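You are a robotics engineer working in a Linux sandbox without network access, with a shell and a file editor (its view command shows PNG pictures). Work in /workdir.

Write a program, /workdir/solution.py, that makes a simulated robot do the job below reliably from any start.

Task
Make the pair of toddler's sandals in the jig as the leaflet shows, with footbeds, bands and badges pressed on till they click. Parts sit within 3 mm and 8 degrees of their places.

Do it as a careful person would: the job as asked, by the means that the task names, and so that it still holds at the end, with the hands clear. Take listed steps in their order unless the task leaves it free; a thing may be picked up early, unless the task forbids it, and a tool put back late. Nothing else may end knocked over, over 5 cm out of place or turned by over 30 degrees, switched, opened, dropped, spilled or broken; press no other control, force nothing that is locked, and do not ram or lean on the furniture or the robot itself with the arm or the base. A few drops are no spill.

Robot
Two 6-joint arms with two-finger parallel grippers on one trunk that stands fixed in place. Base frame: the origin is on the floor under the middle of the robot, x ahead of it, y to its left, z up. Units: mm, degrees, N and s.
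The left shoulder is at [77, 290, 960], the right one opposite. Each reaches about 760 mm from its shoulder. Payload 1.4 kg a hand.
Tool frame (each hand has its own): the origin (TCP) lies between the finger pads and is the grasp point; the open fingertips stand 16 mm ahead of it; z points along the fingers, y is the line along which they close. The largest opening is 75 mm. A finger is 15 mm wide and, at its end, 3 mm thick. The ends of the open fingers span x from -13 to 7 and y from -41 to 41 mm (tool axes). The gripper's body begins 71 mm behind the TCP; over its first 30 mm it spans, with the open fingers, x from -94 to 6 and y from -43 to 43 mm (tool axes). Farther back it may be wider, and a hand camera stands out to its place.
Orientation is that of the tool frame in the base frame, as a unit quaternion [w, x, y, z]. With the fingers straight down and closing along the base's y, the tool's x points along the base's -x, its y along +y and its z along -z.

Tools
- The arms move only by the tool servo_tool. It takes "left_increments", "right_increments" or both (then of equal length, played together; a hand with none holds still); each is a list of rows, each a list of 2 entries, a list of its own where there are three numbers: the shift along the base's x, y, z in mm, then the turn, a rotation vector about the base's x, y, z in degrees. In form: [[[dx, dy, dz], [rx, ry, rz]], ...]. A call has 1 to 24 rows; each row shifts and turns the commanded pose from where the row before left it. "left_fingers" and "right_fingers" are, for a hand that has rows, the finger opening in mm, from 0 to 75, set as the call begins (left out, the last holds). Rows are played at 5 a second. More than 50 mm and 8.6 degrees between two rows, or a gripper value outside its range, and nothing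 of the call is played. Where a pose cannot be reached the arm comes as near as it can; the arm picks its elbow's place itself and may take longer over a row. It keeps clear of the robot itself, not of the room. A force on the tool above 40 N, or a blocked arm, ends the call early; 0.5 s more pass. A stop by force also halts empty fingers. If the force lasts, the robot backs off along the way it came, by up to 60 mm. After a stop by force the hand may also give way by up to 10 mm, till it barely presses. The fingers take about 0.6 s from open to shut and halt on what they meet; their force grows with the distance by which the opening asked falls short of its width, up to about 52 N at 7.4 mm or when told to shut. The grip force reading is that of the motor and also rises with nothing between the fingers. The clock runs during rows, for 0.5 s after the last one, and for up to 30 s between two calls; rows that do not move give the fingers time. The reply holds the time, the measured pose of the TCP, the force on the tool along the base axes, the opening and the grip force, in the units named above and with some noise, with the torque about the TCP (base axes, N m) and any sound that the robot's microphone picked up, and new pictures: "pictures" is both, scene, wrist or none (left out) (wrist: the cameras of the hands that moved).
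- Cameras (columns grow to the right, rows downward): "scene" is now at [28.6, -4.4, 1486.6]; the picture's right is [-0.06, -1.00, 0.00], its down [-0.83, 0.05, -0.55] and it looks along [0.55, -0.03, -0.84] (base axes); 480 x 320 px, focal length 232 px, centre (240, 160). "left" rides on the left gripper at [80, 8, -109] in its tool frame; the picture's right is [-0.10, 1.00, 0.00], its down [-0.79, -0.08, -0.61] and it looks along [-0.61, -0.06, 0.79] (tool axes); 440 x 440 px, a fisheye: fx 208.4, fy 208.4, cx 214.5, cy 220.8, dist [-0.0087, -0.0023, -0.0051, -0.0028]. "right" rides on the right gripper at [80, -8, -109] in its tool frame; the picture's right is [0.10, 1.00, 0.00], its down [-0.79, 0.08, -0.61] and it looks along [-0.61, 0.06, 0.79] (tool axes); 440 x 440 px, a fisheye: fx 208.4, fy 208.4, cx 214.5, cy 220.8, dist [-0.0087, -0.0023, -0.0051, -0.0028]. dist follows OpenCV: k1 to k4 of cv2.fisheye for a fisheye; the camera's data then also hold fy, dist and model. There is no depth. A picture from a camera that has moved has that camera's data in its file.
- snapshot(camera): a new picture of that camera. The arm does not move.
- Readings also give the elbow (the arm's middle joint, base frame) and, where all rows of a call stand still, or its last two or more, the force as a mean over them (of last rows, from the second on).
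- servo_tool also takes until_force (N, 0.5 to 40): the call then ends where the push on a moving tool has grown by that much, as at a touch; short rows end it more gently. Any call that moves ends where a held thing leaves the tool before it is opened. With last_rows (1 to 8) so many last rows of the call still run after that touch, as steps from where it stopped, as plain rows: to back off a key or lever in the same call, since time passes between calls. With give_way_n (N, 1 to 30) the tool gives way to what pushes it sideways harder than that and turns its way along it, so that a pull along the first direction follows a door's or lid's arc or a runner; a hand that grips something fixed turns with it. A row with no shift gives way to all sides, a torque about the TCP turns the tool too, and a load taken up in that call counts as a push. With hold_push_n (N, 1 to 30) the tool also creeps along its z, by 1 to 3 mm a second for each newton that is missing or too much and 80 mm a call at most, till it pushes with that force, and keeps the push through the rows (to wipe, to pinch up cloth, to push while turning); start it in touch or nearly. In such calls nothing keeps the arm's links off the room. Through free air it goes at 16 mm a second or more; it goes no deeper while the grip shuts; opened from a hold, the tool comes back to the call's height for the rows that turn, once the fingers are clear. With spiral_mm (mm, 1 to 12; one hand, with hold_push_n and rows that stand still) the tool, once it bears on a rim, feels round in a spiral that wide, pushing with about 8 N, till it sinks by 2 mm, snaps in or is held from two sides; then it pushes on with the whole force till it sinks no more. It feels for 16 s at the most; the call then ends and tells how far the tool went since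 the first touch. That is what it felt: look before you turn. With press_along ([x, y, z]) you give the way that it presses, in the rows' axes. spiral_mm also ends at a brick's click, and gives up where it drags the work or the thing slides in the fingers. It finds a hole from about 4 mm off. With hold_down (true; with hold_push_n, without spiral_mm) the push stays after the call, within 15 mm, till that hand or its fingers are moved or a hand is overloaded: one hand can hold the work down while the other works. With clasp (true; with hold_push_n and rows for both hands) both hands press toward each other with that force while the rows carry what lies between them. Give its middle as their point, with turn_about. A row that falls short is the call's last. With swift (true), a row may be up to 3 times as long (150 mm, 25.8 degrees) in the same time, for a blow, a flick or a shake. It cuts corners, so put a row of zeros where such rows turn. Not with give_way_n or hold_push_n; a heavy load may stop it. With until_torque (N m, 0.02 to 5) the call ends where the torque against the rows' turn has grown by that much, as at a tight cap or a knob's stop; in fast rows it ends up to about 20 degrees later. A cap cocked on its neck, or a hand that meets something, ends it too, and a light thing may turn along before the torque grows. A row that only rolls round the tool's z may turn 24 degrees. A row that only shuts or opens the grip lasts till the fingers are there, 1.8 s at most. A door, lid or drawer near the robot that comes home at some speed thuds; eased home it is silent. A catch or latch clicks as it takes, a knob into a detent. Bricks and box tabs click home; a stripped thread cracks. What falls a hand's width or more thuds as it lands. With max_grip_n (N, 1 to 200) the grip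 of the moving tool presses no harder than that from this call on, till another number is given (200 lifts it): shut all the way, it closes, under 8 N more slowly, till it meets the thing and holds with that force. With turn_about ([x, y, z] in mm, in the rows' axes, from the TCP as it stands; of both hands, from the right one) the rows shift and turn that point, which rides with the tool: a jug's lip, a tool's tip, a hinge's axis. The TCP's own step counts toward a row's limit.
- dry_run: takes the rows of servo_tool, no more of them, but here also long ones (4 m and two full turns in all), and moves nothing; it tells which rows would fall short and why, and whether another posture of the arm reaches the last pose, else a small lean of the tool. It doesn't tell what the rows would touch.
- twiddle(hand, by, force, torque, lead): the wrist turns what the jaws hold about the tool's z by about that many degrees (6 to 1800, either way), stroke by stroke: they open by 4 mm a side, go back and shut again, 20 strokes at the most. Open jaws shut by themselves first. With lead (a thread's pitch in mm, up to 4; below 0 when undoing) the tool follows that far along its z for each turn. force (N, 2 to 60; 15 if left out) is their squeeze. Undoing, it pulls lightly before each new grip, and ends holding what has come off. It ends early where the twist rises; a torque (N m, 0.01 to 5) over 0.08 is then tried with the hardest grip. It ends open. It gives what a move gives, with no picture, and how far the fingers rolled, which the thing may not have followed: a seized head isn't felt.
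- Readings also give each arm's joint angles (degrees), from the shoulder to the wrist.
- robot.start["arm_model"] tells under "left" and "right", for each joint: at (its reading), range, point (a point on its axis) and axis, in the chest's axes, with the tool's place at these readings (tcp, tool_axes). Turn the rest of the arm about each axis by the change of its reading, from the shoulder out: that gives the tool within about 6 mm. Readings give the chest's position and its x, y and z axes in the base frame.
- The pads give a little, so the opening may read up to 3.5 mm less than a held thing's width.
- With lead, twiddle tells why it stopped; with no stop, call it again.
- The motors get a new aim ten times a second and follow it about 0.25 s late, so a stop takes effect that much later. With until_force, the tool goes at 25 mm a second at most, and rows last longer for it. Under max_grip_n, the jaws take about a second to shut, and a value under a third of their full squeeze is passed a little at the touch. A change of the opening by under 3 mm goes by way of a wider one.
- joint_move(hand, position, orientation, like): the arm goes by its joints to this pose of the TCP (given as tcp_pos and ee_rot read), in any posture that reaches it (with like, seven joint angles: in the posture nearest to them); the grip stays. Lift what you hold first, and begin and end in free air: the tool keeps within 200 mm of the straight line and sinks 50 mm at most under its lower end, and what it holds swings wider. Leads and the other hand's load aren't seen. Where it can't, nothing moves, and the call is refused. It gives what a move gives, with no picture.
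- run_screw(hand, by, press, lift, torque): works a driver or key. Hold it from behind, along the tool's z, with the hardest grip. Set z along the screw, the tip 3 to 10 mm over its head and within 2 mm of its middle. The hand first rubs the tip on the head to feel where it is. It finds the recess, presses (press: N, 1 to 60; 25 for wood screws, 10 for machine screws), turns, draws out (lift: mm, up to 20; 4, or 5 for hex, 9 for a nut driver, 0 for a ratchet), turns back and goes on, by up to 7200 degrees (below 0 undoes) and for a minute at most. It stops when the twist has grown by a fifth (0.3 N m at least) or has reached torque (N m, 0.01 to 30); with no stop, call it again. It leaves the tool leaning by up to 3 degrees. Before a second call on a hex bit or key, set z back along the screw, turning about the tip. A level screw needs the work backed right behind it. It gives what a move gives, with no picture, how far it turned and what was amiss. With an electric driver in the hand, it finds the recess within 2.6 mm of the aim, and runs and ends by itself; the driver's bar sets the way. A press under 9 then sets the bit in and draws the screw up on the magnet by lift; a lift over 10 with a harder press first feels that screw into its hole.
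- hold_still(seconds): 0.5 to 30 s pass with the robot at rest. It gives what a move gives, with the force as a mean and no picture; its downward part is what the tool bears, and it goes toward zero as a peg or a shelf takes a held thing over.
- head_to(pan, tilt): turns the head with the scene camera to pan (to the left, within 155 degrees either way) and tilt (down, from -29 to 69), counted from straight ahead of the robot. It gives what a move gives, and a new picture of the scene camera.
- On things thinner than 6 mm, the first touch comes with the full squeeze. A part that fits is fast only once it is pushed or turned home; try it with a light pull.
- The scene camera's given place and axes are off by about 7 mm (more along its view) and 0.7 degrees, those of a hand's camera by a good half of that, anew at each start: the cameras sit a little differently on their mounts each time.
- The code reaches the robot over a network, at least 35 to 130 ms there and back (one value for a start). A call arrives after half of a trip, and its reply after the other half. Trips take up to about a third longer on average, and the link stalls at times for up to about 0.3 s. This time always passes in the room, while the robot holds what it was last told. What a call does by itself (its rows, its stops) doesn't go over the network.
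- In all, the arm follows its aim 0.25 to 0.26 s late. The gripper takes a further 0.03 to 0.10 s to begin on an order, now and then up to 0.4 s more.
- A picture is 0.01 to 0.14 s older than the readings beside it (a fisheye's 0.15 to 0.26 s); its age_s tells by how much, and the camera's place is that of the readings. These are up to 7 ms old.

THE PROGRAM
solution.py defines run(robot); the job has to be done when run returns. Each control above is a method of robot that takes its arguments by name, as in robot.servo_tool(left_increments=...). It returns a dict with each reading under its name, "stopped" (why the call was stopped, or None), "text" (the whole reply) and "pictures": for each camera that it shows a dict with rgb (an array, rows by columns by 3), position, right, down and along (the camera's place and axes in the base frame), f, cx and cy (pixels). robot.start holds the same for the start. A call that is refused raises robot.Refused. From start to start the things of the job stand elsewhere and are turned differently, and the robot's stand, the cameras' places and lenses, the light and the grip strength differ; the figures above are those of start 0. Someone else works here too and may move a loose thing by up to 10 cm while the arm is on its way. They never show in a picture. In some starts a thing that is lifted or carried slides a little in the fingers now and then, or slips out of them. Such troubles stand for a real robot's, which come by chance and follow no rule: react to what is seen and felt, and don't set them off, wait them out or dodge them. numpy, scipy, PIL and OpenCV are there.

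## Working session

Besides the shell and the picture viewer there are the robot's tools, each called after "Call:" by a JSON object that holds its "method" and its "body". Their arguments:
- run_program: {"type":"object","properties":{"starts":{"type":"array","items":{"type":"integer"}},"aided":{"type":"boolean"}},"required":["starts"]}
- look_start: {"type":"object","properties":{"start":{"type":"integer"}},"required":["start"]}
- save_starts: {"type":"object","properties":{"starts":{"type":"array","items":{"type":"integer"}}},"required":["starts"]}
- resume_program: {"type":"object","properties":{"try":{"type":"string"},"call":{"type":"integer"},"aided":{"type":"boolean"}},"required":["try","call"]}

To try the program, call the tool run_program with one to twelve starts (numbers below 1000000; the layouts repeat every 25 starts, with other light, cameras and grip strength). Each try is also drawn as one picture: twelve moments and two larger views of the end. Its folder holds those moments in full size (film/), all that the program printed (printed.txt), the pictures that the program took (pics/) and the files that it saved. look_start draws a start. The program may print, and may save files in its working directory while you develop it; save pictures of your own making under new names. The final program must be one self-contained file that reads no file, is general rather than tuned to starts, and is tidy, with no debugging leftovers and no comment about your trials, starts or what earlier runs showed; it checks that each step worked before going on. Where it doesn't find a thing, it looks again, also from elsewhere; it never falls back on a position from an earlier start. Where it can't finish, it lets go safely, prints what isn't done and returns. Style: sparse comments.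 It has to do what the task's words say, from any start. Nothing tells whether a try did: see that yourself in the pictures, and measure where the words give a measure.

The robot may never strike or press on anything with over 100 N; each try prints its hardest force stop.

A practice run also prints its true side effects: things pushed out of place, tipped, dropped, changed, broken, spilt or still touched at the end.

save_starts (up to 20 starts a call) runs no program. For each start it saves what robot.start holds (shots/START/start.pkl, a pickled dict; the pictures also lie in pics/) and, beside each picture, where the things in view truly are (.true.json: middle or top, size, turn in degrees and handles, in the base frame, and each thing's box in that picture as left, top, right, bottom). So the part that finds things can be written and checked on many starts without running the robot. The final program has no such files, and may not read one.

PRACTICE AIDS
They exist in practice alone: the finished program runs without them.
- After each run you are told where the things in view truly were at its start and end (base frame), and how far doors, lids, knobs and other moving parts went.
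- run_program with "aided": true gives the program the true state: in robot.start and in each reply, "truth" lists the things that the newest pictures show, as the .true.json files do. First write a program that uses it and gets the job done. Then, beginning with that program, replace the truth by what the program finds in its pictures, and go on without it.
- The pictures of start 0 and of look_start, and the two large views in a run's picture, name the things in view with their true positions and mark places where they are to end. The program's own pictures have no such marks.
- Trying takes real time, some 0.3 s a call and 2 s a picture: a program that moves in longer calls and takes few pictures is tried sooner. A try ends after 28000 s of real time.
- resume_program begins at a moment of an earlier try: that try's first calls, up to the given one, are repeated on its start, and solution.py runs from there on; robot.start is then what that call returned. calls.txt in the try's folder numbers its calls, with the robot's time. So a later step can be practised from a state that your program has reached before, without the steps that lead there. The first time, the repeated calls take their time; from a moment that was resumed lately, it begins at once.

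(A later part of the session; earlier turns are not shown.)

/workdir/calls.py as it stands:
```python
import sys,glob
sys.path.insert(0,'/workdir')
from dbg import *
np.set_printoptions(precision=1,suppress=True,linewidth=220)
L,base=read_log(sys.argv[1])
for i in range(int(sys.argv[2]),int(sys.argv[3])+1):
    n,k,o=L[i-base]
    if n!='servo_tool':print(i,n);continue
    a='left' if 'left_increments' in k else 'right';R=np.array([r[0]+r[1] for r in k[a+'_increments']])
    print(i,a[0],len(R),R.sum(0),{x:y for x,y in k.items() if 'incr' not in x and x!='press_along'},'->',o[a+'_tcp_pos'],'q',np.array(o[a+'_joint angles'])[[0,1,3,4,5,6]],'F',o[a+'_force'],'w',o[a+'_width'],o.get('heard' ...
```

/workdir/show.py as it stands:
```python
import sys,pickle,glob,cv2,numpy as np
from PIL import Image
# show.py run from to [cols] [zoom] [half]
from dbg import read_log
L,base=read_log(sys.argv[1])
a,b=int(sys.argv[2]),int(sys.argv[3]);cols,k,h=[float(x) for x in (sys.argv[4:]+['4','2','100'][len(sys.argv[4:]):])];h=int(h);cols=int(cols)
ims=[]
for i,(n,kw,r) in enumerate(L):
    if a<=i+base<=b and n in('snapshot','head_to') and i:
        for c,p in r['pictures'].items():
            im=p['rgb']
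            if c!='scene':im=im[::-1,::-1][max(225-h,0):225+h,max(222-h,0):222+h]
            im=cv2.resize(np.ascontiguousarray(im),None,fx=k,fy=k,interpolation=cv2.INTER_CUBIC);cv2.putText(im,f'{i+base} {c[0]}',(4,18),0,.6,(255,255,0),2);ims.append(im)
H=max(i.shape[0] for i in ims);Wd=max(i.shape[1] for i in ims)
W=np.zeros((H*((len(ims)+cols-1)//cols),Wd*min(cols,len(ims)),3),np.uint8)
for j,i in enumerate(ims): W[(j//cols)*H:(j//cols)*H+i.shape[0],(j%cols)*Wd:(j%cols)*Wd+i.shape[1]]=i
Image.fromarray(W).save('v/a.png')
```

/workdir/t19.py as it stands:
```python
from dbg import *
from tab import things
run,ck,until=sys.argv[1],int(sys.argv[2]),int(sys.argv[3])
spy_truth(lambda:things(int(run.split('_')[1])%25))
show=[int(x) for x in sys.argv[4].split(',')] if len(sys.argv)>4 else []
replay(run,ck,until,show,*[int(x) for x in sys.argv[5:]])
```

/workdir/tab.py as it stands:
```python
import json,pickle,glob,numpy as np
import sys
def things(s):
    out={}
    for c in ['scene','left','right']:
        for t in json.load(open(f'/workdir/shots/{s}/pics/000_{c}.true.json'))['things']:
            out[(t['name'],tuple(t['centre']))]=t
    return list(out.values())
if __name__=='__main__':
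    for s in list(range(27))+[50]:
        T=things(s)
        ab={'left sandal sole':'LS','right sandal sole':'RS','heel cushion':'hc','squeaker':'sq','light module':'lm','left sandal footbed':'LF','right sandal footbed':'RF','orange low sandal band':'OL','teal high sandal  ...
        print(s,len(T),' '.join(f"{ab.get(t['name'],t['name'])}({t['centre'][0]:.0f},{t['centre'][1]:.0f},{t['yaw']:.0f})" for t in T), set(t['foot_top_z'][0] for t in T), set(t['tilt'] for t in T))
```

```bash
cd /workdir; cat dbg.py; for s in 125 132 149; do echo "=== $s"; grep -A40 "checkpoint .* left light" runs/024_start$s/out.txt | cut -c1-200 | head -42 | grep -v "^watch"; done
```

```text
import sys,pickle,time
sys.path.insert(0,'/workdir')
import core
from core import *
from PIL import Image
np.set_printoptions(precision=2,suppress=True,linewidth=190)
def tile(ims,cols,out='/workdir/v/a.png'):
    h=max(i.shape[0] for i in ims);w=max(i.shape[1] for i in ims)
    W=np.zeros((h*((len(ims)+cols-1)//cols),w*min(cols,len(ims)),3),np.uint8)
    for k,i in enumerate(ims): W[(k//cols)*h:(k//cols)*h+i.shape[0],(k%cols)*w:(k%cols)*w+i.shape[1]]=i
    Image.fromarray(W).save(out)
def overlay(arm,view,parts,k=2,fingers=False,others=()):
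    im=cv2.resize(np.uint8(np.clip(view.image,0,255)),None,fx=k,fy=k,interpolation=cv2.INTER_CUBIC)
    E=[(p.shape.colour,p.pose(),visible_edges(view,p.shape,p.pose(),arm.solids()+[(o.shape,o.pose()) for o in (*parts,*others) if o is not p and o.name!='jig'])) for p in parts]
    if fingers:E.append(('dark',arm.tool(),finger_edges(arm.width)))
    for c,T,(P,D,O,S,W) in E:
        if len(P)<2:continue
        uv,n=view.normals(put(T,P),D@T[:3,:3].T,O@T[:3,:3].T);d,f=view.seek_edges(uv,n,2,c,S)
        for u,nn,dd,ff in zip(uv,n,d,f):
            a=((u+.5)*k-.5)*8
            cv2.circle(im,tuple(np.int32(a)),7,(0,255,0) if ff else (255,0,255),-1,cv2.LINE_AA,3)
            if ff and abs(dd)>.35:cv2.line(im,tuple(np.int32(a)),tuple(np.int32(a+nn*dd*k*8*3)),(255,0,0),1,cv2.LINE_AA,3)
    return im[::-1,::-1]
class Fake:
    def __init__(s,start):s.start=start
    def snapshot(s,camera):return s.start
class Logged:
    """wraps the robot, keeps every call"""
    def __init__(s,r):s.base=0;s.r=r;s.start=r.start;s.Refused=r.Refused;s.n=0;s.f=open('log.pk','wb');pickle.dump(('start',{},r.start),s.f)
    def __getattr__(s,n):
        def f(**k):
            o=getattr(s.r,n)(**k);s.n+=1;pickle.dump((n,k,o),s.f);s.f.flush()
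            ex=[l for l in o['text'].split('\n') if not l.startswith(('left_','right_','time_s','chest','head pan','left joints allow','right joints allow','pictures','stops so'))]
            if ex and n!='snapshot':print("   #",s.n+s.base,*[e.replace('the force on the tool changed by as much as was asked','force').split('; the commanded')[0][:300] for e in ex])
            return o
        return f
    def save(s):s.f.close()
def truth_of(o):
    return {(t['name'],tuple(t['centre'])):t for t in o.get('truth',[])}
def report(B,start):
    sys.path.insert(0,'/workdir');from tab import things
    T=things(start%25);b=[t['centre'] for t in T if 'star' in t['name']][0];J=at(b[0]+176,b[1]+30.6,740)
    for p in B.pieces:
        if p.base is None:print(p.name,'NOT FOUND');continue
        M=J@inv(B.jig)@p.pose();c=put(M,p.shape.middle);key=p.name.split()[-1]
        C=[t for t in T if key in t['name'] and (key!='band' or p.shape.colour in t['name'] and p.name.split()[1] in t['name']) and (key not in('sole','footbed') or p.name.split()[0] in t['name']) and (key!='badge' or p.name.split()[1] in t['name'])]
        if not C:print(p.name,c,'no truth');continue
        t=min(C,key=lambda t:size(c-t['centre']));print(f'{p.name:20s} {p.score:.2f}',c-t['centre'],round(wrap(heading(M)-t['yaw']-90,p.shape.period or 1),1))
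class Replay:
    def __init__(s,L):s.L=L;s.start=L[0][2];s.i=0;s.Refused=RuntimeError
    def __getattr__(s,n):
        def f(**k):
            s.i+=1
            if s.i>=len(s.L):raise EOFError
            assert s.L[s.i][0]==n,(s.i,n,s.L[s.i][0]);return s.L[s.i][2]
        return f
import io,os,glob
def dump(W,r,tag):
    """checkpoint for resume_program"""
    class P(pickle.Pickler):
        def persistent_id(s,o):
            if o is r:return 'robot'
            for n in ('NEXT_JOB','PLATE','HOLDER','LEAFLET','MODULE','SQUEAKER','CUSHION','EYE'):
                if o is getattr(core,n):return n
    n=r.n+r.base
    with open(f'ck_{n:04d}.pkl','wb') as f:P(f).dump(W)
    print(f'== checkpoint {n} {tag}')
def load(path,r):
    class U(pickle.Unpickler):
        def persistent_load(s,k):return r if k=='robot' else getattr(core,k)
    return U(open(path,'rb')).load()
def wire(view,items,k=4,half=70,centre=None):
    im=cv2.resize(np.uint8(np.clip(view.image,0,255)),None,fx=k,fy=k,interpolation=cv2.INTER_CUBIC)
    for P,c in items:
        for u in view.project(P):
            if np.all(np.abs(u)<1000):cv2.circle(im,tuple(np.int32(((u+.5)*k-.5)*8)),6,c,-1,cv2.LINE_AA,3)
    im=im[::-1,::-1];c=np.int32((439-view.project(centre))*k) if centre is not None else np.array([222,225])*k
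    c=np.clip(c,half*k,(440-half)*k)
    return np.ascontiguousarray(im[c[1]-half*k:c[1]+half*k,c[0]-half*k:c[0]+half*k])
def scene_wire(W,arm,view,k=4,half=70):
    items=[(put(arm.tool(),finger_edges(arm.width)[0]),(0,255,255))]
    for p in W.known()+W.fixed:
        if size(p.centre()-arm.tool()[:3,3])<170:
            E=visible_edges(view,p.shape,p.pose(),arm.solids()+[(o.shape,o.pose()) for o in W.known() if o is not p])
            if len(E[0]):items.append((put(p.pose(),E[0]),(255,255,0) if p.holder else (255,0,255)))
    return wire(view,items,k,half)
def read_log(run):
    import re
    d=glob.glob(f'/workdir/runs/{run}*' if '_' not in run else f'/workdir/runs/{run}'.replace('_','_start') if 'start' not in run else f'/workdir/runs/{run}')[0]
    if os.path.exists(d+'/log.pkl'):L=pickle.load(open(d+'/log.pkl','rb'))
    else:
        L=[];f=open(d+'/log.pk','rb')
        try:
            while 1:L.append(pickle.load(f))
        except (EOFError,pickle.UnpicklingError):pass
    read_log.dir=d
    return L,int(re.search(r'checkpoint (\d+)',open(d+'/out.txt').read())[1]) if L[0][2].get('time_s',1)>0 else 0
def replay(run,ck,until,show=(),k=4,half=70,cols=3,step=None):
    """re-run the present code on a log from a checkpoint; overlays at the listed calls"""
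    import re
    L,base=read_log(run);d=read_log.dir
    ims=[];last={}
    class R(Replay):
        def __getattr__(s,n):
            f=Replay.__getattr__(s,n)
            def g(**kw):
                if s.i+base in show and last:
                    im=scene_wire(W,last['arm'],last['view'],k,half);cv2.putText(im,str(s.i+base),(4,18),0,.6,(255,255,0),2);ims.append(im)
                if s.i+base>=until:raise EOFError
                return f(**kw)
            return g
    r=R(L);r.i=ck-base
    W=load(f'{d}/ck_{ck:04d}.pkl',r) if ck else Worker(r)
    snap=Arm.snapshot
    def spy(a):
        v=snap(a);last.update(arm=a,view=v);return v
    Arm.snapshot=spy
    try:
        if step:step(W)
        else:
            if not ck:W.prepare()
            for p in W.pieces:
                if not p.done:W.fit(p)
    except EOFError:pass
    finally:Arm.snapshot=snap
    if ims:tile(ims,cols)
    return W,last,L,base
def true_state(W,o,start_truth):
    """compare beliefs with the truth in a reply"""
    if not o.get('truth') or W.jig is None:return {}
    b=[t['centre'] for t in start_truth if 'star' in t['name']]
    if not b:return {}
    J=at(b[0][0]+176,b[0][1]+30.6,740)@inv(W.jig);out={}
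    for p in W.known():
        key=p.name.split()[-1]
        C=[t for t in o['truth'] if key in t['name'] and (key!='band' or p.shape.colour in t['name'] and p.name.split()[1] in t['name']) and (key not in('sole','footbed') or p.name.split()[0] in t['name']) and (key!='badge' or p.name.split()[1] in t['name']) and (key!='module' or 'light' in t['name'])]
        if not C:continue
        M=J@p.pose();c=put(M,p.shape.middle);t=min(C,key=lambda t:size(c-t['centre']))
        out[p]=f"err {np.round(c-t['centre'],1)} yaw {wrap(heading(M)-t['yaw']-90,p.shape.period or 1):.0f} tilt {np.degrees(np.arccos(min(M[2,2],1))):.0f}/{t['tilt']} z {t['centre'][2]:.0f}"
    return out
def spy_truth(get):
    """print the true error after each fit; get() gives the worker and the start's truth"""
    snap=Arm.snapshot;last={}
    def spy(a):
        r=a.robot;f=r.snapshot
        class R:
            def snapshot(s,**k):last['o']=f(**k);return last['o']
        a.robot=R()
        try:return snap(a)
        finally:a.robot=r
    Arm.snapshot=spy
    for name in('refit','confirm'):
        def wrapf(g):
            def h(W,arm,view,piece,*a,**k):
                try:return g(W,arm,view,piece,*a,**k)
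                finally:
                    t=true_state(W,last['o'],get()).get(piece)
                    if t:print('      TRUE',t)
            return h
        setattr(Bench,name,wrapf(getattr(Bench,name)))
=== 125
== checkpoint 98 left light module
plan left light module left 49 30 False
confirm left light module 0.81 [524.91 364.96 747.69]
confirm left light module 0.97 [523.   364.25 747.71]
grip 29.2 30 [ 0.57  0.05  0.74 -0.06 -0.3   0.08]
refit left light module 1.07 None [-0.61 -0.11 -0.49  0.25  0.1  -0.51]
refit left light module 1.01 None [-0.72 -0.09 -0.57  0.39  0.1  -0.69]
   near [-0.73  0.14  9.93 -0.02  0.11 -0.11]
   # 118 stopped in row 4 (left hand): force
   # 119 stopped in row 11 (left hand): force
   miss [ 1.25  0.83  1.6   0.04 -0.39  0.28] 1.68 [-4.4  2.4  1.1] 0
refit left light module 0.73 (0, 0) [-2.11 -0.14 -4.44  0.18  0.05 -2.9 ]
inspect left light module 0.73 5.4 [-2.13 -0.14 -4.45  0.18  0.06 -2.9 ]
   # 128 stopped in row 6 (right hand): force
   # 129 stopped in row 17 (right hand): force
   # 130 the right tool went since the first touch: [1.0, 0.0, -1.3]
pressed left light module [3.1 2.1 7.2] 0
refit left light module 0.16 None [-0.05  0.05  0.   -0.   -0.    0.  ]
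inspect left light module 0.16 0.1 [-0.08  0.06  0.   -0.   -0.    0.01]
the left light module is not in its place
resight left light module [(np.float64(0.77), np.float64(1.24), array([659.99,  32.8 , 739.7 ]))]
the left light module is out of reach
the left light module is out of reach
the left light module is out of reach
the left light module is out of reach
the left light module is out of reach
the left light module is out of reach
the left light module is out of reach
the left light module is out of reach
the left light module is out of reach
the left light module is out of reach
the left light module is out of reach
the left light module is out of reach
the left light module is out of reach
the left light module is out of reach
the left light module is out of reach
=== 132
== checkpoint 110 left light module
plan left light module left 12 22 False
confirm left light module 0.94 [353.87  79.55 747.68]
   # 115 stopped in row 16 (left hand): force
   # 116 stopped in row 4 (left hand): force
touch 0.45
confirm left light module 0.85 [353.69  79.41 747.65]
grip 20.9 22 [ 0.13 -0.4   0.98  0.12  0.1  -0.12]
refit left light module 0.74 None [-0.55 -0.18 -0.42 -0.1  -0.03 -0.12]
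refit left light module 0.64 None [-0.5  -0.19 -0.41 -0.15 -0.06 -0.17]
   near [ 1.32 -1.21 13.05 -0.18 -0.26  0.13]
   # 129 stopped in row 11 (left hand): force
   # 130 stopped in row 7 (left hand): force
   miss [ 0.2  -0.86  1.1  -0.1  -0.18  0.12] 1.16 [ 2.1 -1.5  3.8] 0
refit left light module 0.24 (7, 0) [-1.15 -4.81  4.05 -0.   -0.   -0.85]
inspect left light module 0.24 6.56 [-1.15 -4.81  4.05 -0.   -0.   -0.85]
the left light module is not in its place
resight left light module [(np.float64(0.96), np.float64(1.22), array([450.56, -38.06, 739.7 ]))]
the left light module is out of reach
the left light module is out of reach
the left light module is out of reach
the left light module is out of reach
the left light module is out of reach
the left light module is out of reach
the left light module is out of reach
the left light module is out of reach
the left light module is out of reach
the left light module is out of reach
the left light module is out of reach
the left light module is out of reach
the left light module is out of reach
the left light module is out of reach
the left light module is out of reach
the left light module is out of reach
the left light module is out of reach
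GAVE UP that step keeps failing
== checkpoint 136 end
ended 23:44:49 cpu 105.465736164
=== 149
== checkpoint 152 left light module
plan left light module left 12 30 (array([439.13, 309.47, 740.  ]), np.float64(0.0))
confirm left light module 0.94 [456.3  389.69 747.71]
   # 157 stopped in row 18 (left hand): force
   # 158 stopped in row 6 (left hand): force
touch -0.87
confirm left light module 0.86 [456.8  389.92 747.75]
grip 29.0 30 [ 0.35 -0.02  1.49 -0.07  0.13  0.22]
refit left light module 1.02 None [-0.59  0.05 -0.62  0.1   0.22  0.05]
   # 166 stopped in row 8 (left hand): force
   # 167 stopped in row 5 (left hand): force
plan left light module left 49 30 False
confirm left light module 0.87 [440.52 308.63 748.01]
confirm left light module 0.98 [439.78 308.54 748.02]
grip 28.7 30 [ 0.5   0.27  0.86  0.02  0.15 -0.01]
refit left light module 1.01 None [-0.37  0.02 -0.24  0.02  0.04  0.  ]
refit left light module 1.06 None [-0.49 -0.02 -0.34 -0.05  0.06  0.14]
   near [-0.57  1.09  8.34  0.09  0.05  0.22]
   # 186 stopped in row 3 (left hand): force
   # 187 stopped in row 11 (left hand): force
   miss [ 1.88 -0.35  1.26  0.09 -0.72  0.21] 1.42 [ 1.3 -1.5  1.5] 0
refit left light module 0.68 (0, 0) [-1.61 -0.23 -3.2   0.06  0.04 -1.69]
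inspect left light module 0.68 3.88 [-1.63 -0.22 -3.21  0.06  0.04 -1.68]
   # 194 stopped in row 3 (left hand): force
   # 196 the left tool went since the first touch: [3.3, 2.8, -5.1]
pressed left light module [ 2.9 -1.1  8.6] 0
refit left light module 0.25 (-3.5, 0) [-0.43  0.73 -2.49 -0.13 -0.01  1.12]
inspect left light module 0.25 2.8 [-0.43  0.73 -2.49 -0.13 -0.01  1.12]
the left light module is not in its place
resight left light module [(np.float64(0.82), np.float64(1.26), array([643.64,  -3.46, 739.7 ]))]
the left light module is out of reach
the left light module is out of reach
the left light module is out of reach
the left light module is out of reach
the left light module is out of reach
```

```bash
cd /workdir; for s in 126 136; do echo "=== $s"; grep -A28 "checkpoint .* left sole" runs/024_start$s/out.txt | cut -c1-200 | grep -v "^watch"; done
```

```text
=== 126
== checkpoint 49 left sole
plan left sole left 12 64.5 (array([342.13, 642.6 , 740.  ]), np.float64(140.0))
apart left sole [(True, np.float64(0.783)), (False, np.float64(0.768))]
confirm left sole 0.77 [509.26 417.42 748.91]
confirm left sole 0.72 [509.01 417.54 748.87]
grip 65.2 64.5 [-0.67  0.06  1.36  0.11 -0.04 -0.07]
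refit left sole 0.77 None [-0.44  0.13  0.37  0.03  0.17  0.12]
   # 61 stopped in row 10 (left hand): force
   # 62 stopped in row 5 (left hand): force
plan left sole left 12 64.5 False
apart left sole []
confirm left sole 0.71 [347.05 638.63 748.97]
confirm left sole 0.51 [347.06 638.65 748.97]
resight left sole [(np.float64(0.51), np.float64(1.07), array([373.26, 647.76, 740.  ]))]
the left sole is not where it was
resight left sole [(np.float64(0.93), np.float64(1.47), array([344.16, 643.83, 740.  ]))]
plan left sole left 12 64.5 False
apart left sole []
confirm left sole 0.69 [346.24 639.45 748.97]
resight left sole [(np.float64(0.54), np.float64(1.75), array([352.44, 653.71, 740.  ]))]
the left sole is not where it was
resight left sole [(np.float64(0.96), np.float64(1.47), array([343.28, 646.53, 740.  ]))]
plan left sole left 12 64.5 False
apart left sole []
confirm left sole 0.69 [346.46 639.33 748.98]
resight left sole [(np.float64(0.56), np.float64(1.48), array([344.61, 620.17, 740.  ]))]
the left sole is not where it was
resight left sole [(np.float64(0.94), np.float64(1.48), array([341.52, 643.72, 740.  ]))]
=== 136
== checkpoint 48 left sole
plan left sole left 20 64.5 (array([361.01, 291.78, 740.  ]), np.float64(80.0))
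apart left sole [(True, np.float64(0.881)), (False, np.float64(0.809))]
confirm left sole 0.94 [573.86 202.99 748.94]
confirm left sole 0.79 [573.91 203.3  748.89]
grip 65.1 64.5 [ 0.01  0.77 -0.52  0.13 -0.19 -0.29]
refit left sole 0.67 None [-0.29 -0.08 -0.32  0.08 -0.02  0.47]
   # 60 stopped in row 8 (left hand): force
   # 61 stopped in row 4 (left hand): force
plan left sole left 12 64.5 False
apart left sole []
confirm left sole 0.91 [358.78 286.53 748.94]
confirm left sole 0.57 [358.65 286.47 748.94]
resight left sole [(np.float64(0.61), np.float64(1.12), array([381.76, 288.3 , 740.  ]))]
the left sole is not where it was
resight left sole [(np.float64(0.93), np.float64(1.51), array([360.37, 291.04, 740.  ]))]
plan left sole left 12 64.5 False
apart left sole []
confirm left sole 0.85 [358.94 287.32 748.96]
confirm left sole 0.56 [358.79 287.04 748.95]
resight left sole [(np.float64(0.58), np.float64(1.42), array([374.86, 290.56, 740.  ]))]
the left sole is not where it was
resight left sole [(np.float64(0.95), np.float64(1.5), array([361.87, 291.2 , 740.  ]))]
plan left sole left 12 64.5 False
apart left sole []
confirm left sole 0.83 [358.86 286.57 748.97]
confirm left sole 0.57 [358.87 286.7  748.96]
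resight left sole [(np.float64(0.58), np.float64(1.43), array([377.01, 288.89, 740.  ]))]
```

```bash
cd /workdir; export OMP_NUM_THREADS=1; python3 t19.py 024_126 49 75 68,70,74 2 200 3 | tail -12; cp v/a.png v/b.png;  python3 t19.py 024_136 48 72 67,69 2 200 3 | tail -12
```

```text
apart left sole []
confirm left sole 0.71 [347.05 638.63 748.97]
      TRUE err [-0.1  0.1 -2.4] yaw -0 tilt 0/0 z 752
confirm left sole 0.51 [347.06 638.65 748.97]
resight left sole [(np.float64(0.51), np.float64(1.07), array([373.26, 647.76, 740.  ]))]
the left sole is not where it was
resight left sole [(np.float64(0.93), np.float64(1.47), array([344.16, 643.83, 740.  ]))]
plan left sole left 12 64.5 False
apart left sole []
confirm left sole 0.69 [346.24 639.45 748.97]
resight left sole [(np.float64(0.54), np.float64(1.75), array([352.44, 653.71, 740.  ]))]
the left sole is not where it was
refit left sole 0.67 None [-0.29 -0.08 -0.32  0.08 -0.02  0.47]
      TRUE err [-1.  -2.6 -4.9] yaw -0 tilt 0/0 z 785
watch {'jig': 0.91, 'rim': None} [ 0.05  0.19 -0.14  0.03  0.11  0.09]
plan left sole left 12 64.5 False
apart left sole []
confirm left sole 0.91 [358.78 286.53 748.94]
      TRUE err [-1.9 -0.1 -2.5] yaw -0 tilt 0/0 z 752
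confirm left sole 0.57 [358.65 286.47 748.94]
resight left sole [(np.float64(0.61), np.float64(1.12), array([381.76, 288.3 , 740.  ]))]
the left sole is not where it was
resight left sole [(np.float64(0.93), np.float64(1.51), array([360.37, 291.04, 740.  ]))]
plan left sole left 12 64.5 False
```

View /workdir/v/b.png

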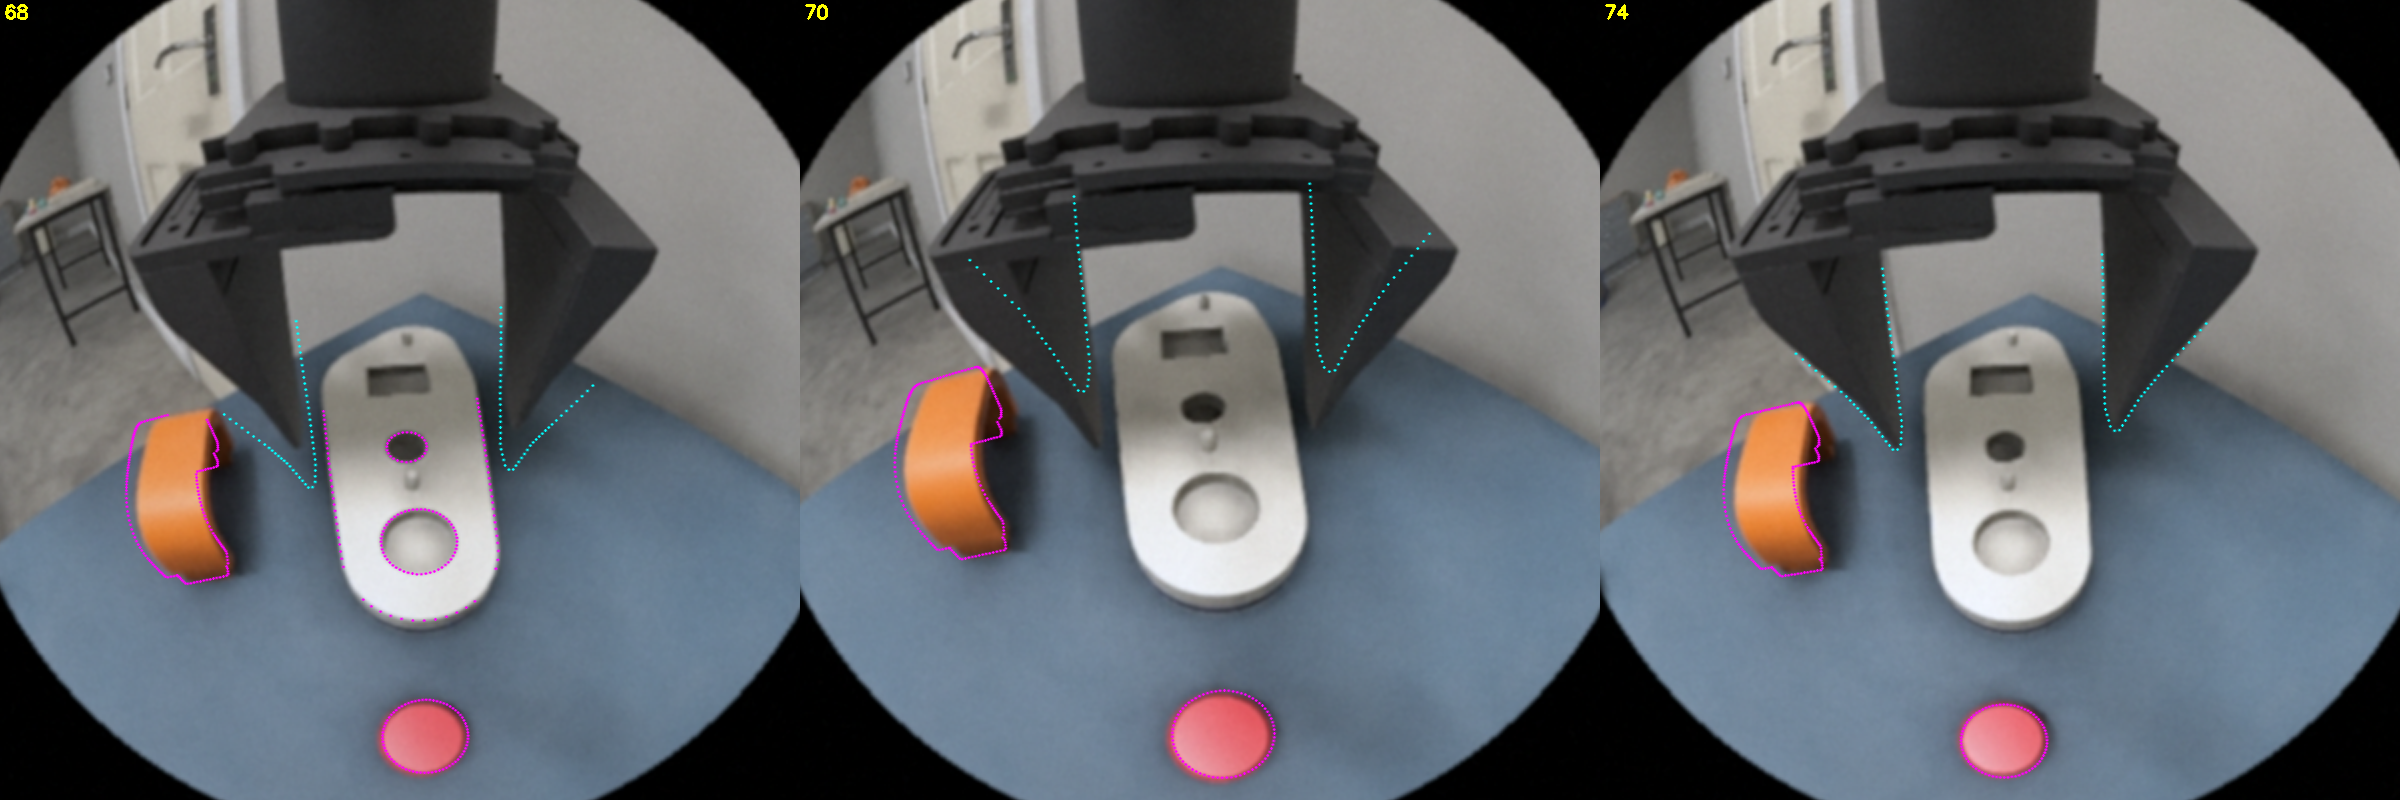

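View /workdir/v/a.png

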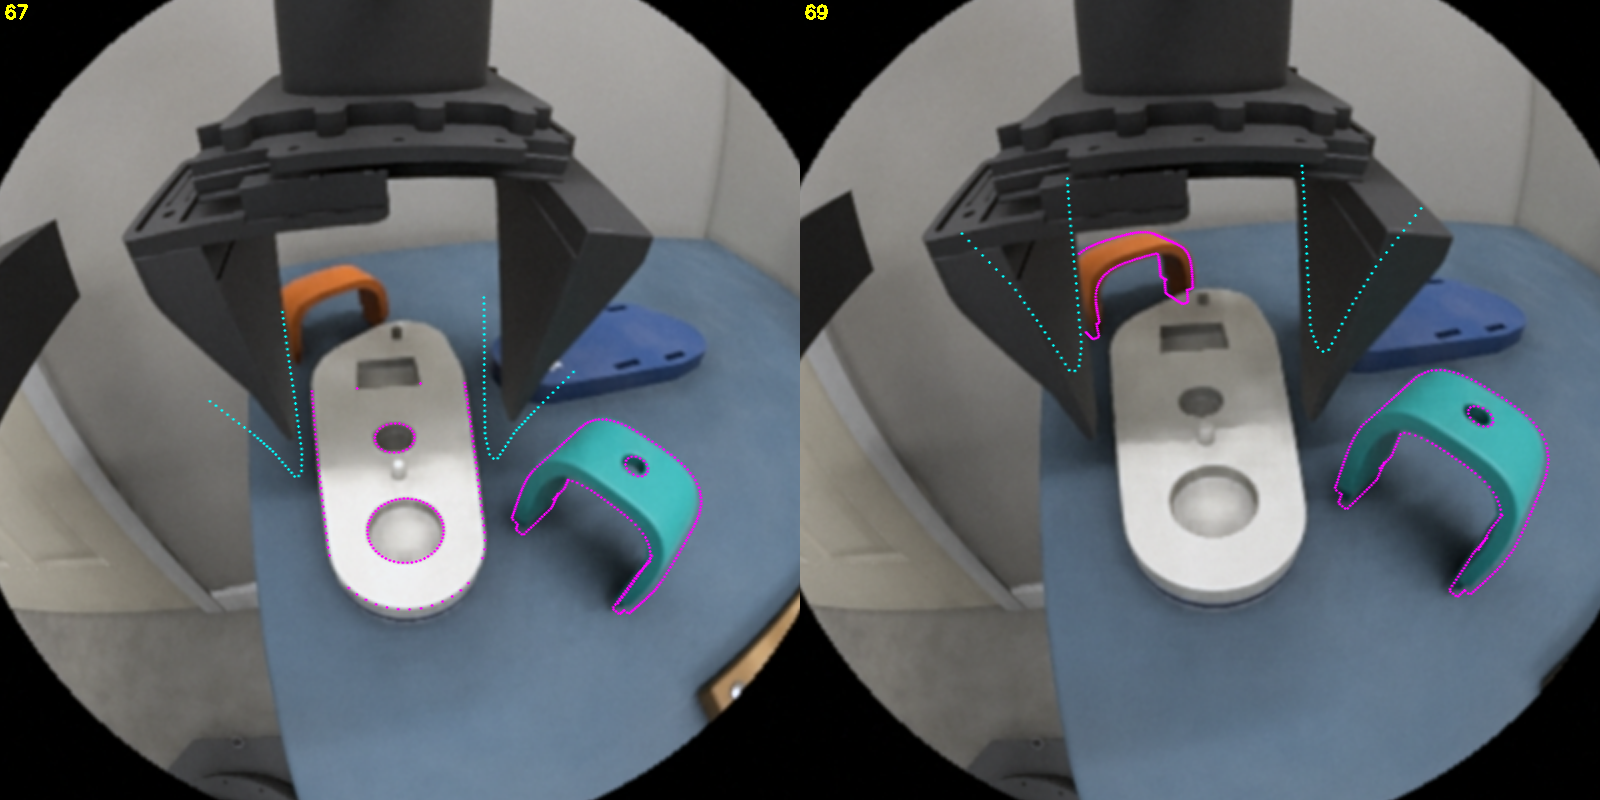

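```bash
cd /workdir; export OMP_NUM_THREADS=1; python3 calls.py 024_125 112 135 | cut -c1-230; python3 show.py 024_125 112 136 5 3 70; cp v/a.png v/b.png; python3 show.py 024_132 122 136 5 3 70;
```

```text
112 l 24 [ 135.1 -332.9   31.6   -0.1   -0.2  -19.4] {} -> [622.2, 17.9, 815.6] q [ 31.2  61.2  60.5  13.6 113.5  23.3] F [-6.1, 4.0, 1.1] w 28.9  
113 l 4 [-1.2 -9.1  2.   0.  -0.  -0.4] {} -> [621.7, 9.6, 818.4] q [ 31.9  61.8  58.7  14.7 113.7  23.7] F [-4.3, 2.9, -0.2] w 28.9  
114 snapshot
115 l 3 [ -3.4  -1.7 -19.    0.6   0.5  -0. ] {'until_force': 14} -> [618.2, 7.7, 799.2] q [ 32.4  63.6  59.5  12.8 114.2  23.7] F [-4.4, 3.1, 0.9] w 28.9  
116 snapshot
117 l 3 [-0.   0.1 -2.6  0.2 -0.   0.1] {} -> [617.5, 8.0, 796.5] q [ 32.4  63.8  59.5  12.8 114.2  23.7] F [-1.2, 1.2, 1.0] w 28.9  
118 l 19 [  0.   0. -28.   0.   0.   0.] {'until_force': 6} -> [617.6, 8.2, 794.3] q [ 32.4  63.9  59.8  12.3 114.2  23.7] F [-1.1, 0.2, 0.1] w 28.9  stopped in row 4 (
119 l 18 [  0.    0.  -25.8   0.    0.    0. ] {'until_force': 9} -> [619.4, 8.7, 788.1] q [ 32.3  64.9  59.5  11.3 114.6  23.7] F [-4.4, 2.4, 1.1] w 28.9  stopped in row 11 
120 l 1 [0. 0. 0. 0. 0. 0.] {'left_fingers': 42.9} -> [619.6, 9.2, 788.6] q [ 32.3  64.9  59.5  11.3 114.8  23.7] F [-0.5, -0.1, -0.5] w 42.8  
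121 l 4 [ 0.  0. 25.  0.  0.  0.] {} -> [617.6, 9.2, 809.3] q [ 32.4  62.7  58.6  15.  114.8  23.7] F [4.3, -3.4, -1.9] w 42.8  
122 snapshot
123 l 22 [-374.1  342.   208.5   -4.7   40.2   14. ] {'left_fingers': 75.0} -> [244.0, 351.7, 1019.8] q [-15.6 -14.4 107.1  79.4  89.4  -2.8] F [1.4, -0.8, 0.8] w 74.8  
124 r 24 [ 399.7  527.6 -166.3   -4.9  -33.7   73.5] {'right_fingers': 0.0} -> [619.7, 3.4, 854.3] q [28.5 58.4 56.  19.2 90.  -1.5] F [-6.2, -2.9, 1.0] w 0.0  
125 r 4 [ -0.7   4.4 -37.7   0.1  -0.2   0.3] {'right_fingers': 0.0} -> [617.8, 7.1, 816.0] q [28.9 61.2 59.7 12.5 89.9 -1.4] F [2.0, 0.6, 1.4] w 0.0  
126 snapshot
127 r 3 [ -1.7   1.1 -16.4  -0.    0.3   0.3] {} -> [616.3, 8.0, 800.2] q [28.9 62.9 59.8 11.3 89.5 -1.4] F [-5.2, -2.9, 1.5] w 0.0  
128 r 19 [  0.   0. -28.   0.   0.   0.] {'until_force': 6} -> [619.4, 10.0, 800.5] q [28.9 62.9 60.4  9.4 89.5 -1.4] F [4.0, 2.9, 0.2] w 0.0  stopped in row 6 (
129 r 19 [  0.    0.  -28.3   0.    0.    0. ] {'until_force': 9} -> [634.5, 17.1, 799.5] q [28.9 64.4 61.   2.1 89.5 -1.4] F [1.0, 1.1, 0.3] w 0.0  stopped in row 17 
130 r 3 [0. 0. 0. 0. 0. 0.] {'hold_push_n': 6, 'spiral_mm': 2} -> [640.8, 17.1, 785.9] q [ 28.6  64.7  69.8 -14.4  89.6  -1.2] F [3.1, 2.1, 7.2] w 0.0  
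131 r 3 [0.  0.  2.6 0.  0.  0. ] {} -> [639.8, 15.9, 786.5] q [ 28.4  64.3  70.  -14.   89.1  -1.4] F [1.0, 0.3, 6.6] w 0.0  
132 r 3 [0.  0.  2.3 0.  0.  0. ] {} -> [639.0, 15.1, 787.1] q [ 28.4  64.1  70.  -13.3  89.1  -1.4] F [1.1, 1.3, 7.0] w 0.0  
133 r 3 [0.  0.  2.5 0.  0.  0. ] {} -> [638.0, 14.3, 787.5] q [ 28.4  63.8  70.1 -12.7  89.1  -1.4] F [1.9, 2.0, 4.5] w 0.0  
134 r 4 [ 0.  0. 30.  0.  0.  0.] {'right_fingers': 0.0} -> [625.6, 6.8, 798.2] q [28.3 60.5 70.5 -5.4 89.1 -1.4] F [2.4, 1.6, -1.0] w 0.0  
135 r 1 [0. 0. 0. 0. 0. 0.] {'right_fingers': 60.0} -> [632.1, -0.1, 802.6] q [28.1 60.3 70.5 -5.9 91.2 -2.1] F [5.3, -0.5, 1.5] w 59.8  
```

View /workdir/v/b.png

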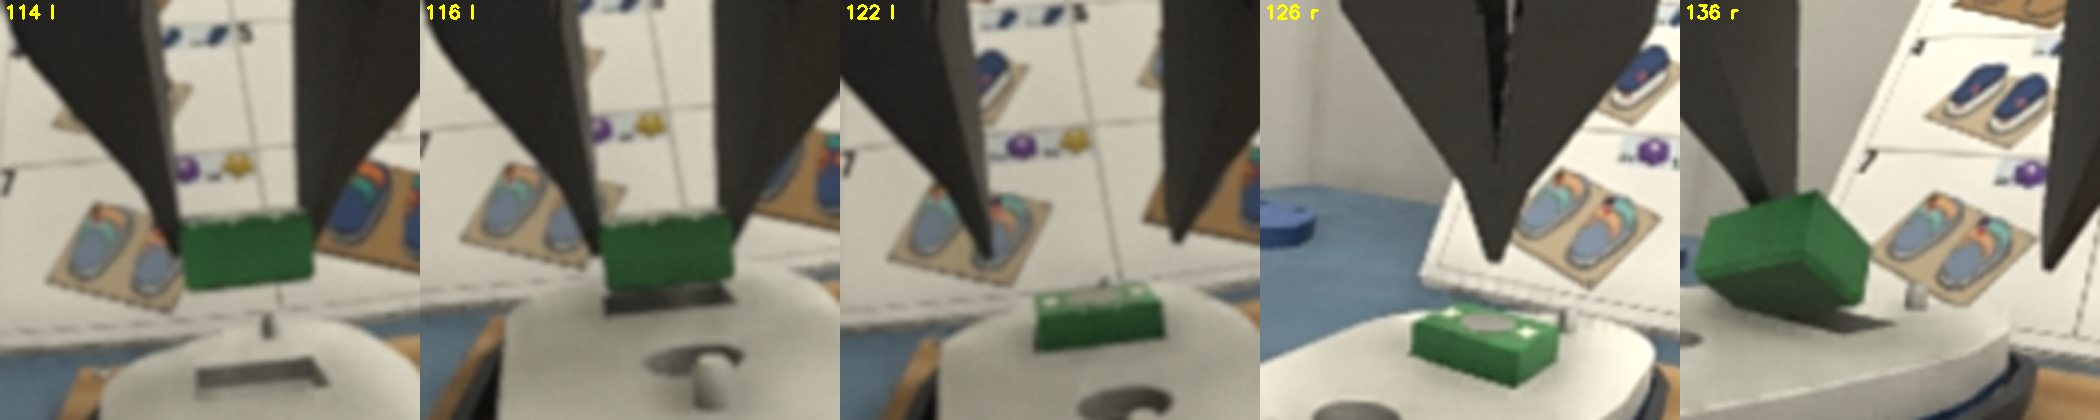

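View /workdir/v/a.png

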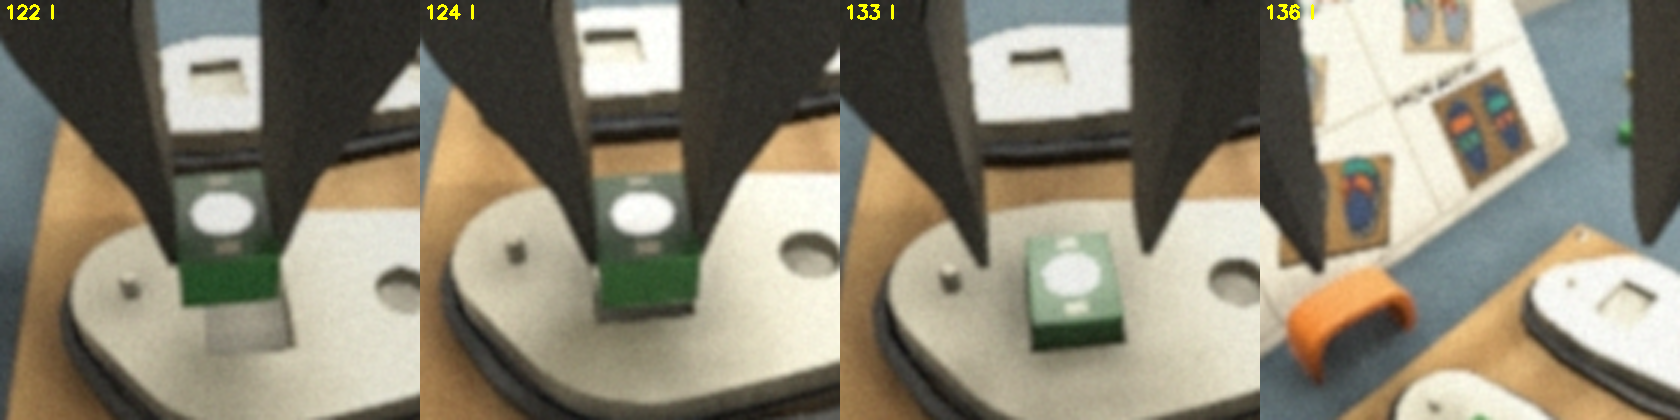

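```bash
cd /workdir; for s in 130 135 146 134; do echo "=== $s"; grep -v -E "^(watch|refit|confirm|survey|apart|touch|grip|inspect|   #.*force$|   near|   miss|resight)" runs/024_start$s/out.txt | cut -c1-150 | uniq -c | sed 's/^ *1 //' | head -90; done
```

```text
=== 130
began 23:37:17 /workdir/runs/024_start130
== checkpoint 47 left sole
drag left sole left [-125.54  -40.79    0.  ] [609.94 372.97 740.  ] -166.63 [-6.71 69.44 53.45 15.23 93.36 -2.96]
dragged [ 3.1  0.4 -0.5] 755.08
plan left sole left 34 64.5 (array([ 384.46, -146.82,  740.  ]), np.float64(100.0))
plan left sole right 34 64.5 False
   # 101 the right tool went since the first touch: [0.1, 0.8, -1.4]
== checkpoint 107 right sole
plan right sole right 20 64.5 False
== checkpoint 125 left light module
plan left light module left 34 30 False
the left light module has been moved
plan left light module left 34 30 False
== checkpoint 153 left squeaker
plan left squeaker left 20 16 False
== checkpoint 174 left heel cushion
plan left heel cushion left 12 26 False
== checkpoint 195 right light module
plan right light module right 28 30 False
== checkpoint 218 right squeaker
plan right squeaker right 20 16 False
== checkpoint 239 right heel cushion
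plan right heel cushion right 12 26 False
== checkpoint 261 left footbed
plan left footbed left 20 64.5 (array([446.38, 320.01, 740.  ]), np.float64(-80.00000000000003))
plan left footbed left 20 64.5 False
== checkpoint 299 right footbed
plan right footbed right 20 64.5 False
== checkpoint 326 left low band
plan left low band left 34 69 False
   # 343 the left tool went since the first touch: [-0.7, -0.6, -1.6]
   # 359 the left tool went since the first touch: [-2.0, 0.4, -0.6]
   # 377 the left tool went since the first touch: [-0.4, -0.2, -1.2]
   # 395 the left tool went since the first touch: [-1.1, -0.4, -0.1]
the left low band does not go in
plan left low band left 34 69 False
   # 432 the left tool went since the first touch: [0.4, 0.0, -1.3]
   # 449 the left tool went since the first touch: [-0.1, -0.9, -2.9]
   # 468 the left tool went since the first touch: [-0.6, 0.4, -1.2]
   # 483 the left tool went since the first touch: [-3.1, -1.9, -3.6]
the left low band does not go in
plan left low band left 34 69 False
   # 525 the left tool went since the first touch: [0.2, 0.0, 0.6]
   # 561 the left tool went since the first touch: [0.2, -0.3, -0.3]
   # 585 the left tool went since the first touch: [-0.9, 0.4, -0.2]
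   # 624 the left tool went since the first touch: [0.0, 0.2, -0.1]
the left low band does not go in
plan left low band left 34 69 False
   # 666 the left tool went since the first touch: [1.3, -0.3, -0.4]
   # 699 the left tool went since the first touch: [0.2, 0.2, -0.2]
   # 730 the left tool went since the first touch: [0.2, -0.3, -0.6]
   # 765 the left tool went since the first touch: [15.6, -15.3, -19.9] stopped in row 1 (left hand): it sank and bears again, or is held from two sid
the left low band does not go in
plan left low band left 34 69 False
   # 804 the left tool went since the first touch: [0.5, -0.9, -3.0]
   # 819 the left tool went since the first touch: [1.1, 0.1, -0.2]
the left low band sits badly in the fingers
plan left low band left 34 69 False
   # 852 the left tool went since the first touch: [0.5, 0.3, 0.1]
   # 866 the left tool went since the first touch: [-0.4, -0.1, 0.0]
the left low band sits badly in the fingers
plan left low band left 34 69 False
   # 900 the left tool went since the first touch: [-0.2, 0.2, -0.1]
   # 912 the left tool went since the first touch: [-1.1, 0.0, -0.6]
the left low band sits badly in the fingers
there is no free spot for the left low band
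a hand is not empty
there is no free spot for the left low band
a hand is not empty
there is no free spot for the left low band
a hand is not empty
there is no free spot for the left low band
a hand is not empty
there is no free spot for the left low band
a hand is not empty
there is no free spot for the left low band
a hand is not empty
there is no free spot for the left low band
a hand is not empty
there is no free spot for the left low band
a hand is not empty
there is no free spot for the left low band
a hand is not empty
there is no free spot for the left low band
a hand is not empty
there is no free spot for the left low band
a hand is not empty
there is no free spot for the left low band
GAVE UP that step keeps failing
== checkpoint 924 end
=== 135
began 23:37:55 /workdir/runs/024_start135
== checkpoint 47 left sole
plan left sole left 12 64.5 (array([436.06, 250.45, 740.  ]), np.float64(80.0))
the left sole has been moved
plan left sole left 12 64.5 (array([456.41, 270.1 , 740.  ]), np.float64(80.0))
plan left sole left 12 64.5 False
== checkpoint 85 right sole
plan right sole right 12 64.5 False
== checkpoint 104 left light module
plan left light module left 12 30 False
   # 128 the left tool went since the first touch: [-0.4, 0.6, -0.4]
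   # 142 the left tool went since the first touch: [-0.1, 0.6, -0.3]
   # 155 the left tool went since the first touch: [-0.1, 0.7, 0.0]
the left light module sits badly in the fingers
plan left light module left 12 30 False
== checkpoint 193 left squeaker
plan left squeaker left 12 16 False
the left squeaker is not where it was
plan left squeaker left 12 16 False
   # 225 the left tool went since the first touch: [-0.5, -0.1, -0.1]
== checkpoint 229 left heel cushion
plan left heel cushion left 34 26 False
== checkpoint 253 right light module
plan right light module right 12 30 False
== checkpoint 276 right squeaker
plan right squeaker right 12 16 False
== checkpoint 300 right heel cushion
plan right heel cushion right 12 26 False
== checkpoint 321 left footbed
plan left footbed left 12 64.5 False
== checkpoint 342 right footbed
drag right footbed right [-101.94    3.56    0.  ] [ 596.24 -342.94  740.  ] 60.38 [-6.32 75.01 42.78 18.66 87.44 -6.09]
dragged [ 3.7  0.  -0.5] 752.41
plan right footbed right 20 64.5 False
== checkpoint 374 left low band
plan left low band left 12 69 False
== checkpoint 394 right low band
plan right low band right 12 69 False
== checkpoint 415 left high band
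plan left high band left 12 60 False
== checkpoint 439 right high band
plan right high band right 12 60 False
== checkpoint 457 left star badge
plan left star badge left 4 21 False
== checkpoint 475 right flower badge
plan right flower badge right 4 21 False
the right flower badge needs another grasp
plan right flower badge left 4 21 (array([413.32, 164.3 , 740.  ]), np.float64(-19.999999999999993))
plan right flower badge left 20 21 False
the fingers met something beside the right flower badge
plan right flower badge left 20 21 False
the fingers met something beside the right flower badge
plan right flower badge left 20 21 False
the fingers met something beside the right flower badge
plan right flower badge left 20 21 False
the fingers met something beside the right flower badge
plan right flower badge left 20 21 False
the fingers met something beside the right flower badge
plan right flower badge left 20 21 False
the fingers met something beside the right flower badge
plan right flower badge left 20 21 False
the fingers met something beside the right flower badge
plan right flower badge left 20 21 False
the fingers met something beside the right flower badge
plan right flower badge left 20 21 False
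the fingers met something beside the right flower badge
plan right flower badge left 20 21 False
the fingers met something beside the right flower badge
plan right flower badge left 20 21 False
the fingers met something beside the right flower badge
plan right flower badge left 20 21 False
the fingers met something beside the right flower badge
plan right flower badge left 20 21 False
the fingers met something beside the right flower badge
plan right flower badge left 20 21 False
the fingers met something beside the right flower badge
plan right flower badge left 20 21 False
the fingers met something beside the right flower badge
plan right flower badge left 20 21 False
the fingers met something beside the right flower badge
GAVE UP that step keeps failing
== checkpoint 593 end
ended 23:53:12 cpu 68.282677405
=== 146
began 23:37:17 /workdir/runs/024_start146
== checkpoint 48 left sole
plan left sole left 12 64.5 False
== checkpoint 71 right sole
plan right sole right 12 64.5 (array([ 399.35, -152.92,  740.  ]), np.float64(-40.00000000000002))
plan right sole left 20 64.5 False
== checkpoint 117 left light module
plan left light module left 20 30 False
== checkpoint 137 left squeaker
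plan left squeaker left 28 16 False
== checkpoint 159 left heel cushion
plan left heel cushion left 20 26 False
== checkpoint 180 right light module
plan right light module right 20 30 False
== checkpoint 204 right squeaker
plan right squeaker right 12 16 False
== checkpoint 226 right heel cushion
plan right heel cushion right 12 26 False
== checkpoint 250 left footbed
plan left footbed left 12 64.5 False
== checkpoint 272 right footbed
plan right footbed right 12 64.5 False
== checkpoint 291 left low band
     18 the left low band is out of reach
GAVE UP that step keeps failing
== checkpoint 292 end
ended 23:46:33 cpu 52.394269798
=== 134
began 23:36:52 /workdir/runs/024_start134
== checkpoint 47 left sole
plan left sole left 12 64.5 False
   # 60 stopped in row 8 (left hand): the held thing left the tool
the left arm was stopped on its way: stopped in row 8 (left hand): the held thing left the tool; the commanded pose is now the measured one
the left sole slipped out
plan left sole left 12 64.5 False
== checkpoint 82 right sole
plan right sole right 12 64.5 (array([ 418.65, -339.13,  740.  ]), np.float64(80.0))
the right sole is not where it was
plan right sole right 12 64.5 (array([ 438.65, -339.13,  740.  ]), np.float64(80.0))
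the right sole is not where it was
plan right sole right 12 64.5 (array([ 440.84, -359.85,  740.  ]), np.float64(59.99999999999999))
the right sole is not where it was
plan right sole right 12 64.5 (array([ 440.84, -359.85,  740.  ]), np.float64(59.99999999999999))
the right sole is not where it was
plan right sole right 12 64.5 (array([ 418.65, -339.13,  740.  ]), np.float64(80.0))
the right sole is not where it was
plan right sole right 12 64.5 (array([ 420.84, -399.85,  740.  ]), np.float64(59.99999999999999))
the right sole is not where it was
plan right sole right 12 64.5 (array([ 440.84, -359.85,  740.  ]), np.float64(59.99999999999999))
plan right sole right 12 64.5 False
the right sole sits badly in the fingers
plan right sole right 12 64.5 False
== checkpoint 195 left light module
plan left light module left 28 22 False
the left light module is not where it was
plan left light module left 28 22 False
the left light module is not where it was
plan left light module left 28 22 False
the left light module is not where it was
plan left light module left 28 22 False
the left light module is not where it was
plan left light module left 28 22 False
the left light module is not where it was
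plan left light module left 28 22 False
the left light module is not where it was
plan left light module left 28 22 False
the left light module is not where it was
plan left light module left 28 22 False
the left light module is not where it was
plan left light module left 28 22 False
the left light module is not where it was
plan left light module left 28 22 False
the left light module is not where it was
plan left light module left 28 22 False
the left light module is not where it was
plan left light module left 28 22 False
the left light module is not where it was
plan left light module left 28 22 False
== checkpoint 325 left squeaker
plan left squeaker right 12 16 False
== checkpoint 347 left heel cushion
plan left heel cushion left 12 26 False
== checkpoint 372 right light module
plan right light module right 12 30 False
== checkpoint 393 right squeaker
plan right squeaker right 12 16 False
== checkpoint 413 right heel cushion
plan right heel cushion right 12 26 False
== checkpoint 438 left footbed
drag left footbed left [-101.94   -3.56    0.  ] [527.88 256.73 740.  ] -105.66 [ 6.25 66.75 54.64 24.96 96.09  5.54]
dragged [3.9 0.8 0.6] 751.48
plan left footbed left 12 64.5 False
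== checkpoint 470 right footbed
plan right footbed right 12 64.5 False
== checkpoint 489 left low band
plan left low band left 20 69 False
== checkpoint 513 right low band
plan right low band right -14 69 False
   # 528 right hand out of reach, approached as far as the arm can: row 2 (row 2: joint 4 at its end (1 is at the shoulder); short by 14.0 mm and 4.0 
the right arm met something
   # 530 right hand out of reach, approached as far as the arm can: row 1 (row 1: joint 4 at its end (1 is at the shoulder); short by 7.0 mm and 0.0 d
   # 532 right hand out of reach, approached as far as the arm can: row 1 (row 1: joint 4 at its end (1 is at the shoulder); short by 16.0 mm and 0.0 
   # 533 right hand out of reach, approached as far as the arm can: row 1 (row 1: joint 4 at its end (1 is at the shoulder); short by 10.0 mm and 0.0 
the right arm was stopped on its way: out of reach
a hand is not empty
   # 534 right hand out of reach, approached as far as the arm can: row 1 (row 1: joint 4 at its end (1 is at the shoulder); short by 8.0 mm and 0.0 d
plan right low band right 12 69 False
   # 563 the right tool went since the first touch: [0.9, 0.4, -0.5] heard: snap stopped in row 1 (right hand): it sank and bears again, or is held fr
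== checkpoint 566 left high band
plan left high band left 20 60 False
== checkpoint 588 right high band
plan right high band right 12 60 False
the right high band is not where it was
      2 the right high band is not in sight
plan right high band right 12 60 False
== checkpoint 687 left star badge
plan left star badge right -5 21 False
== checkpoint 705 right flower badge
```

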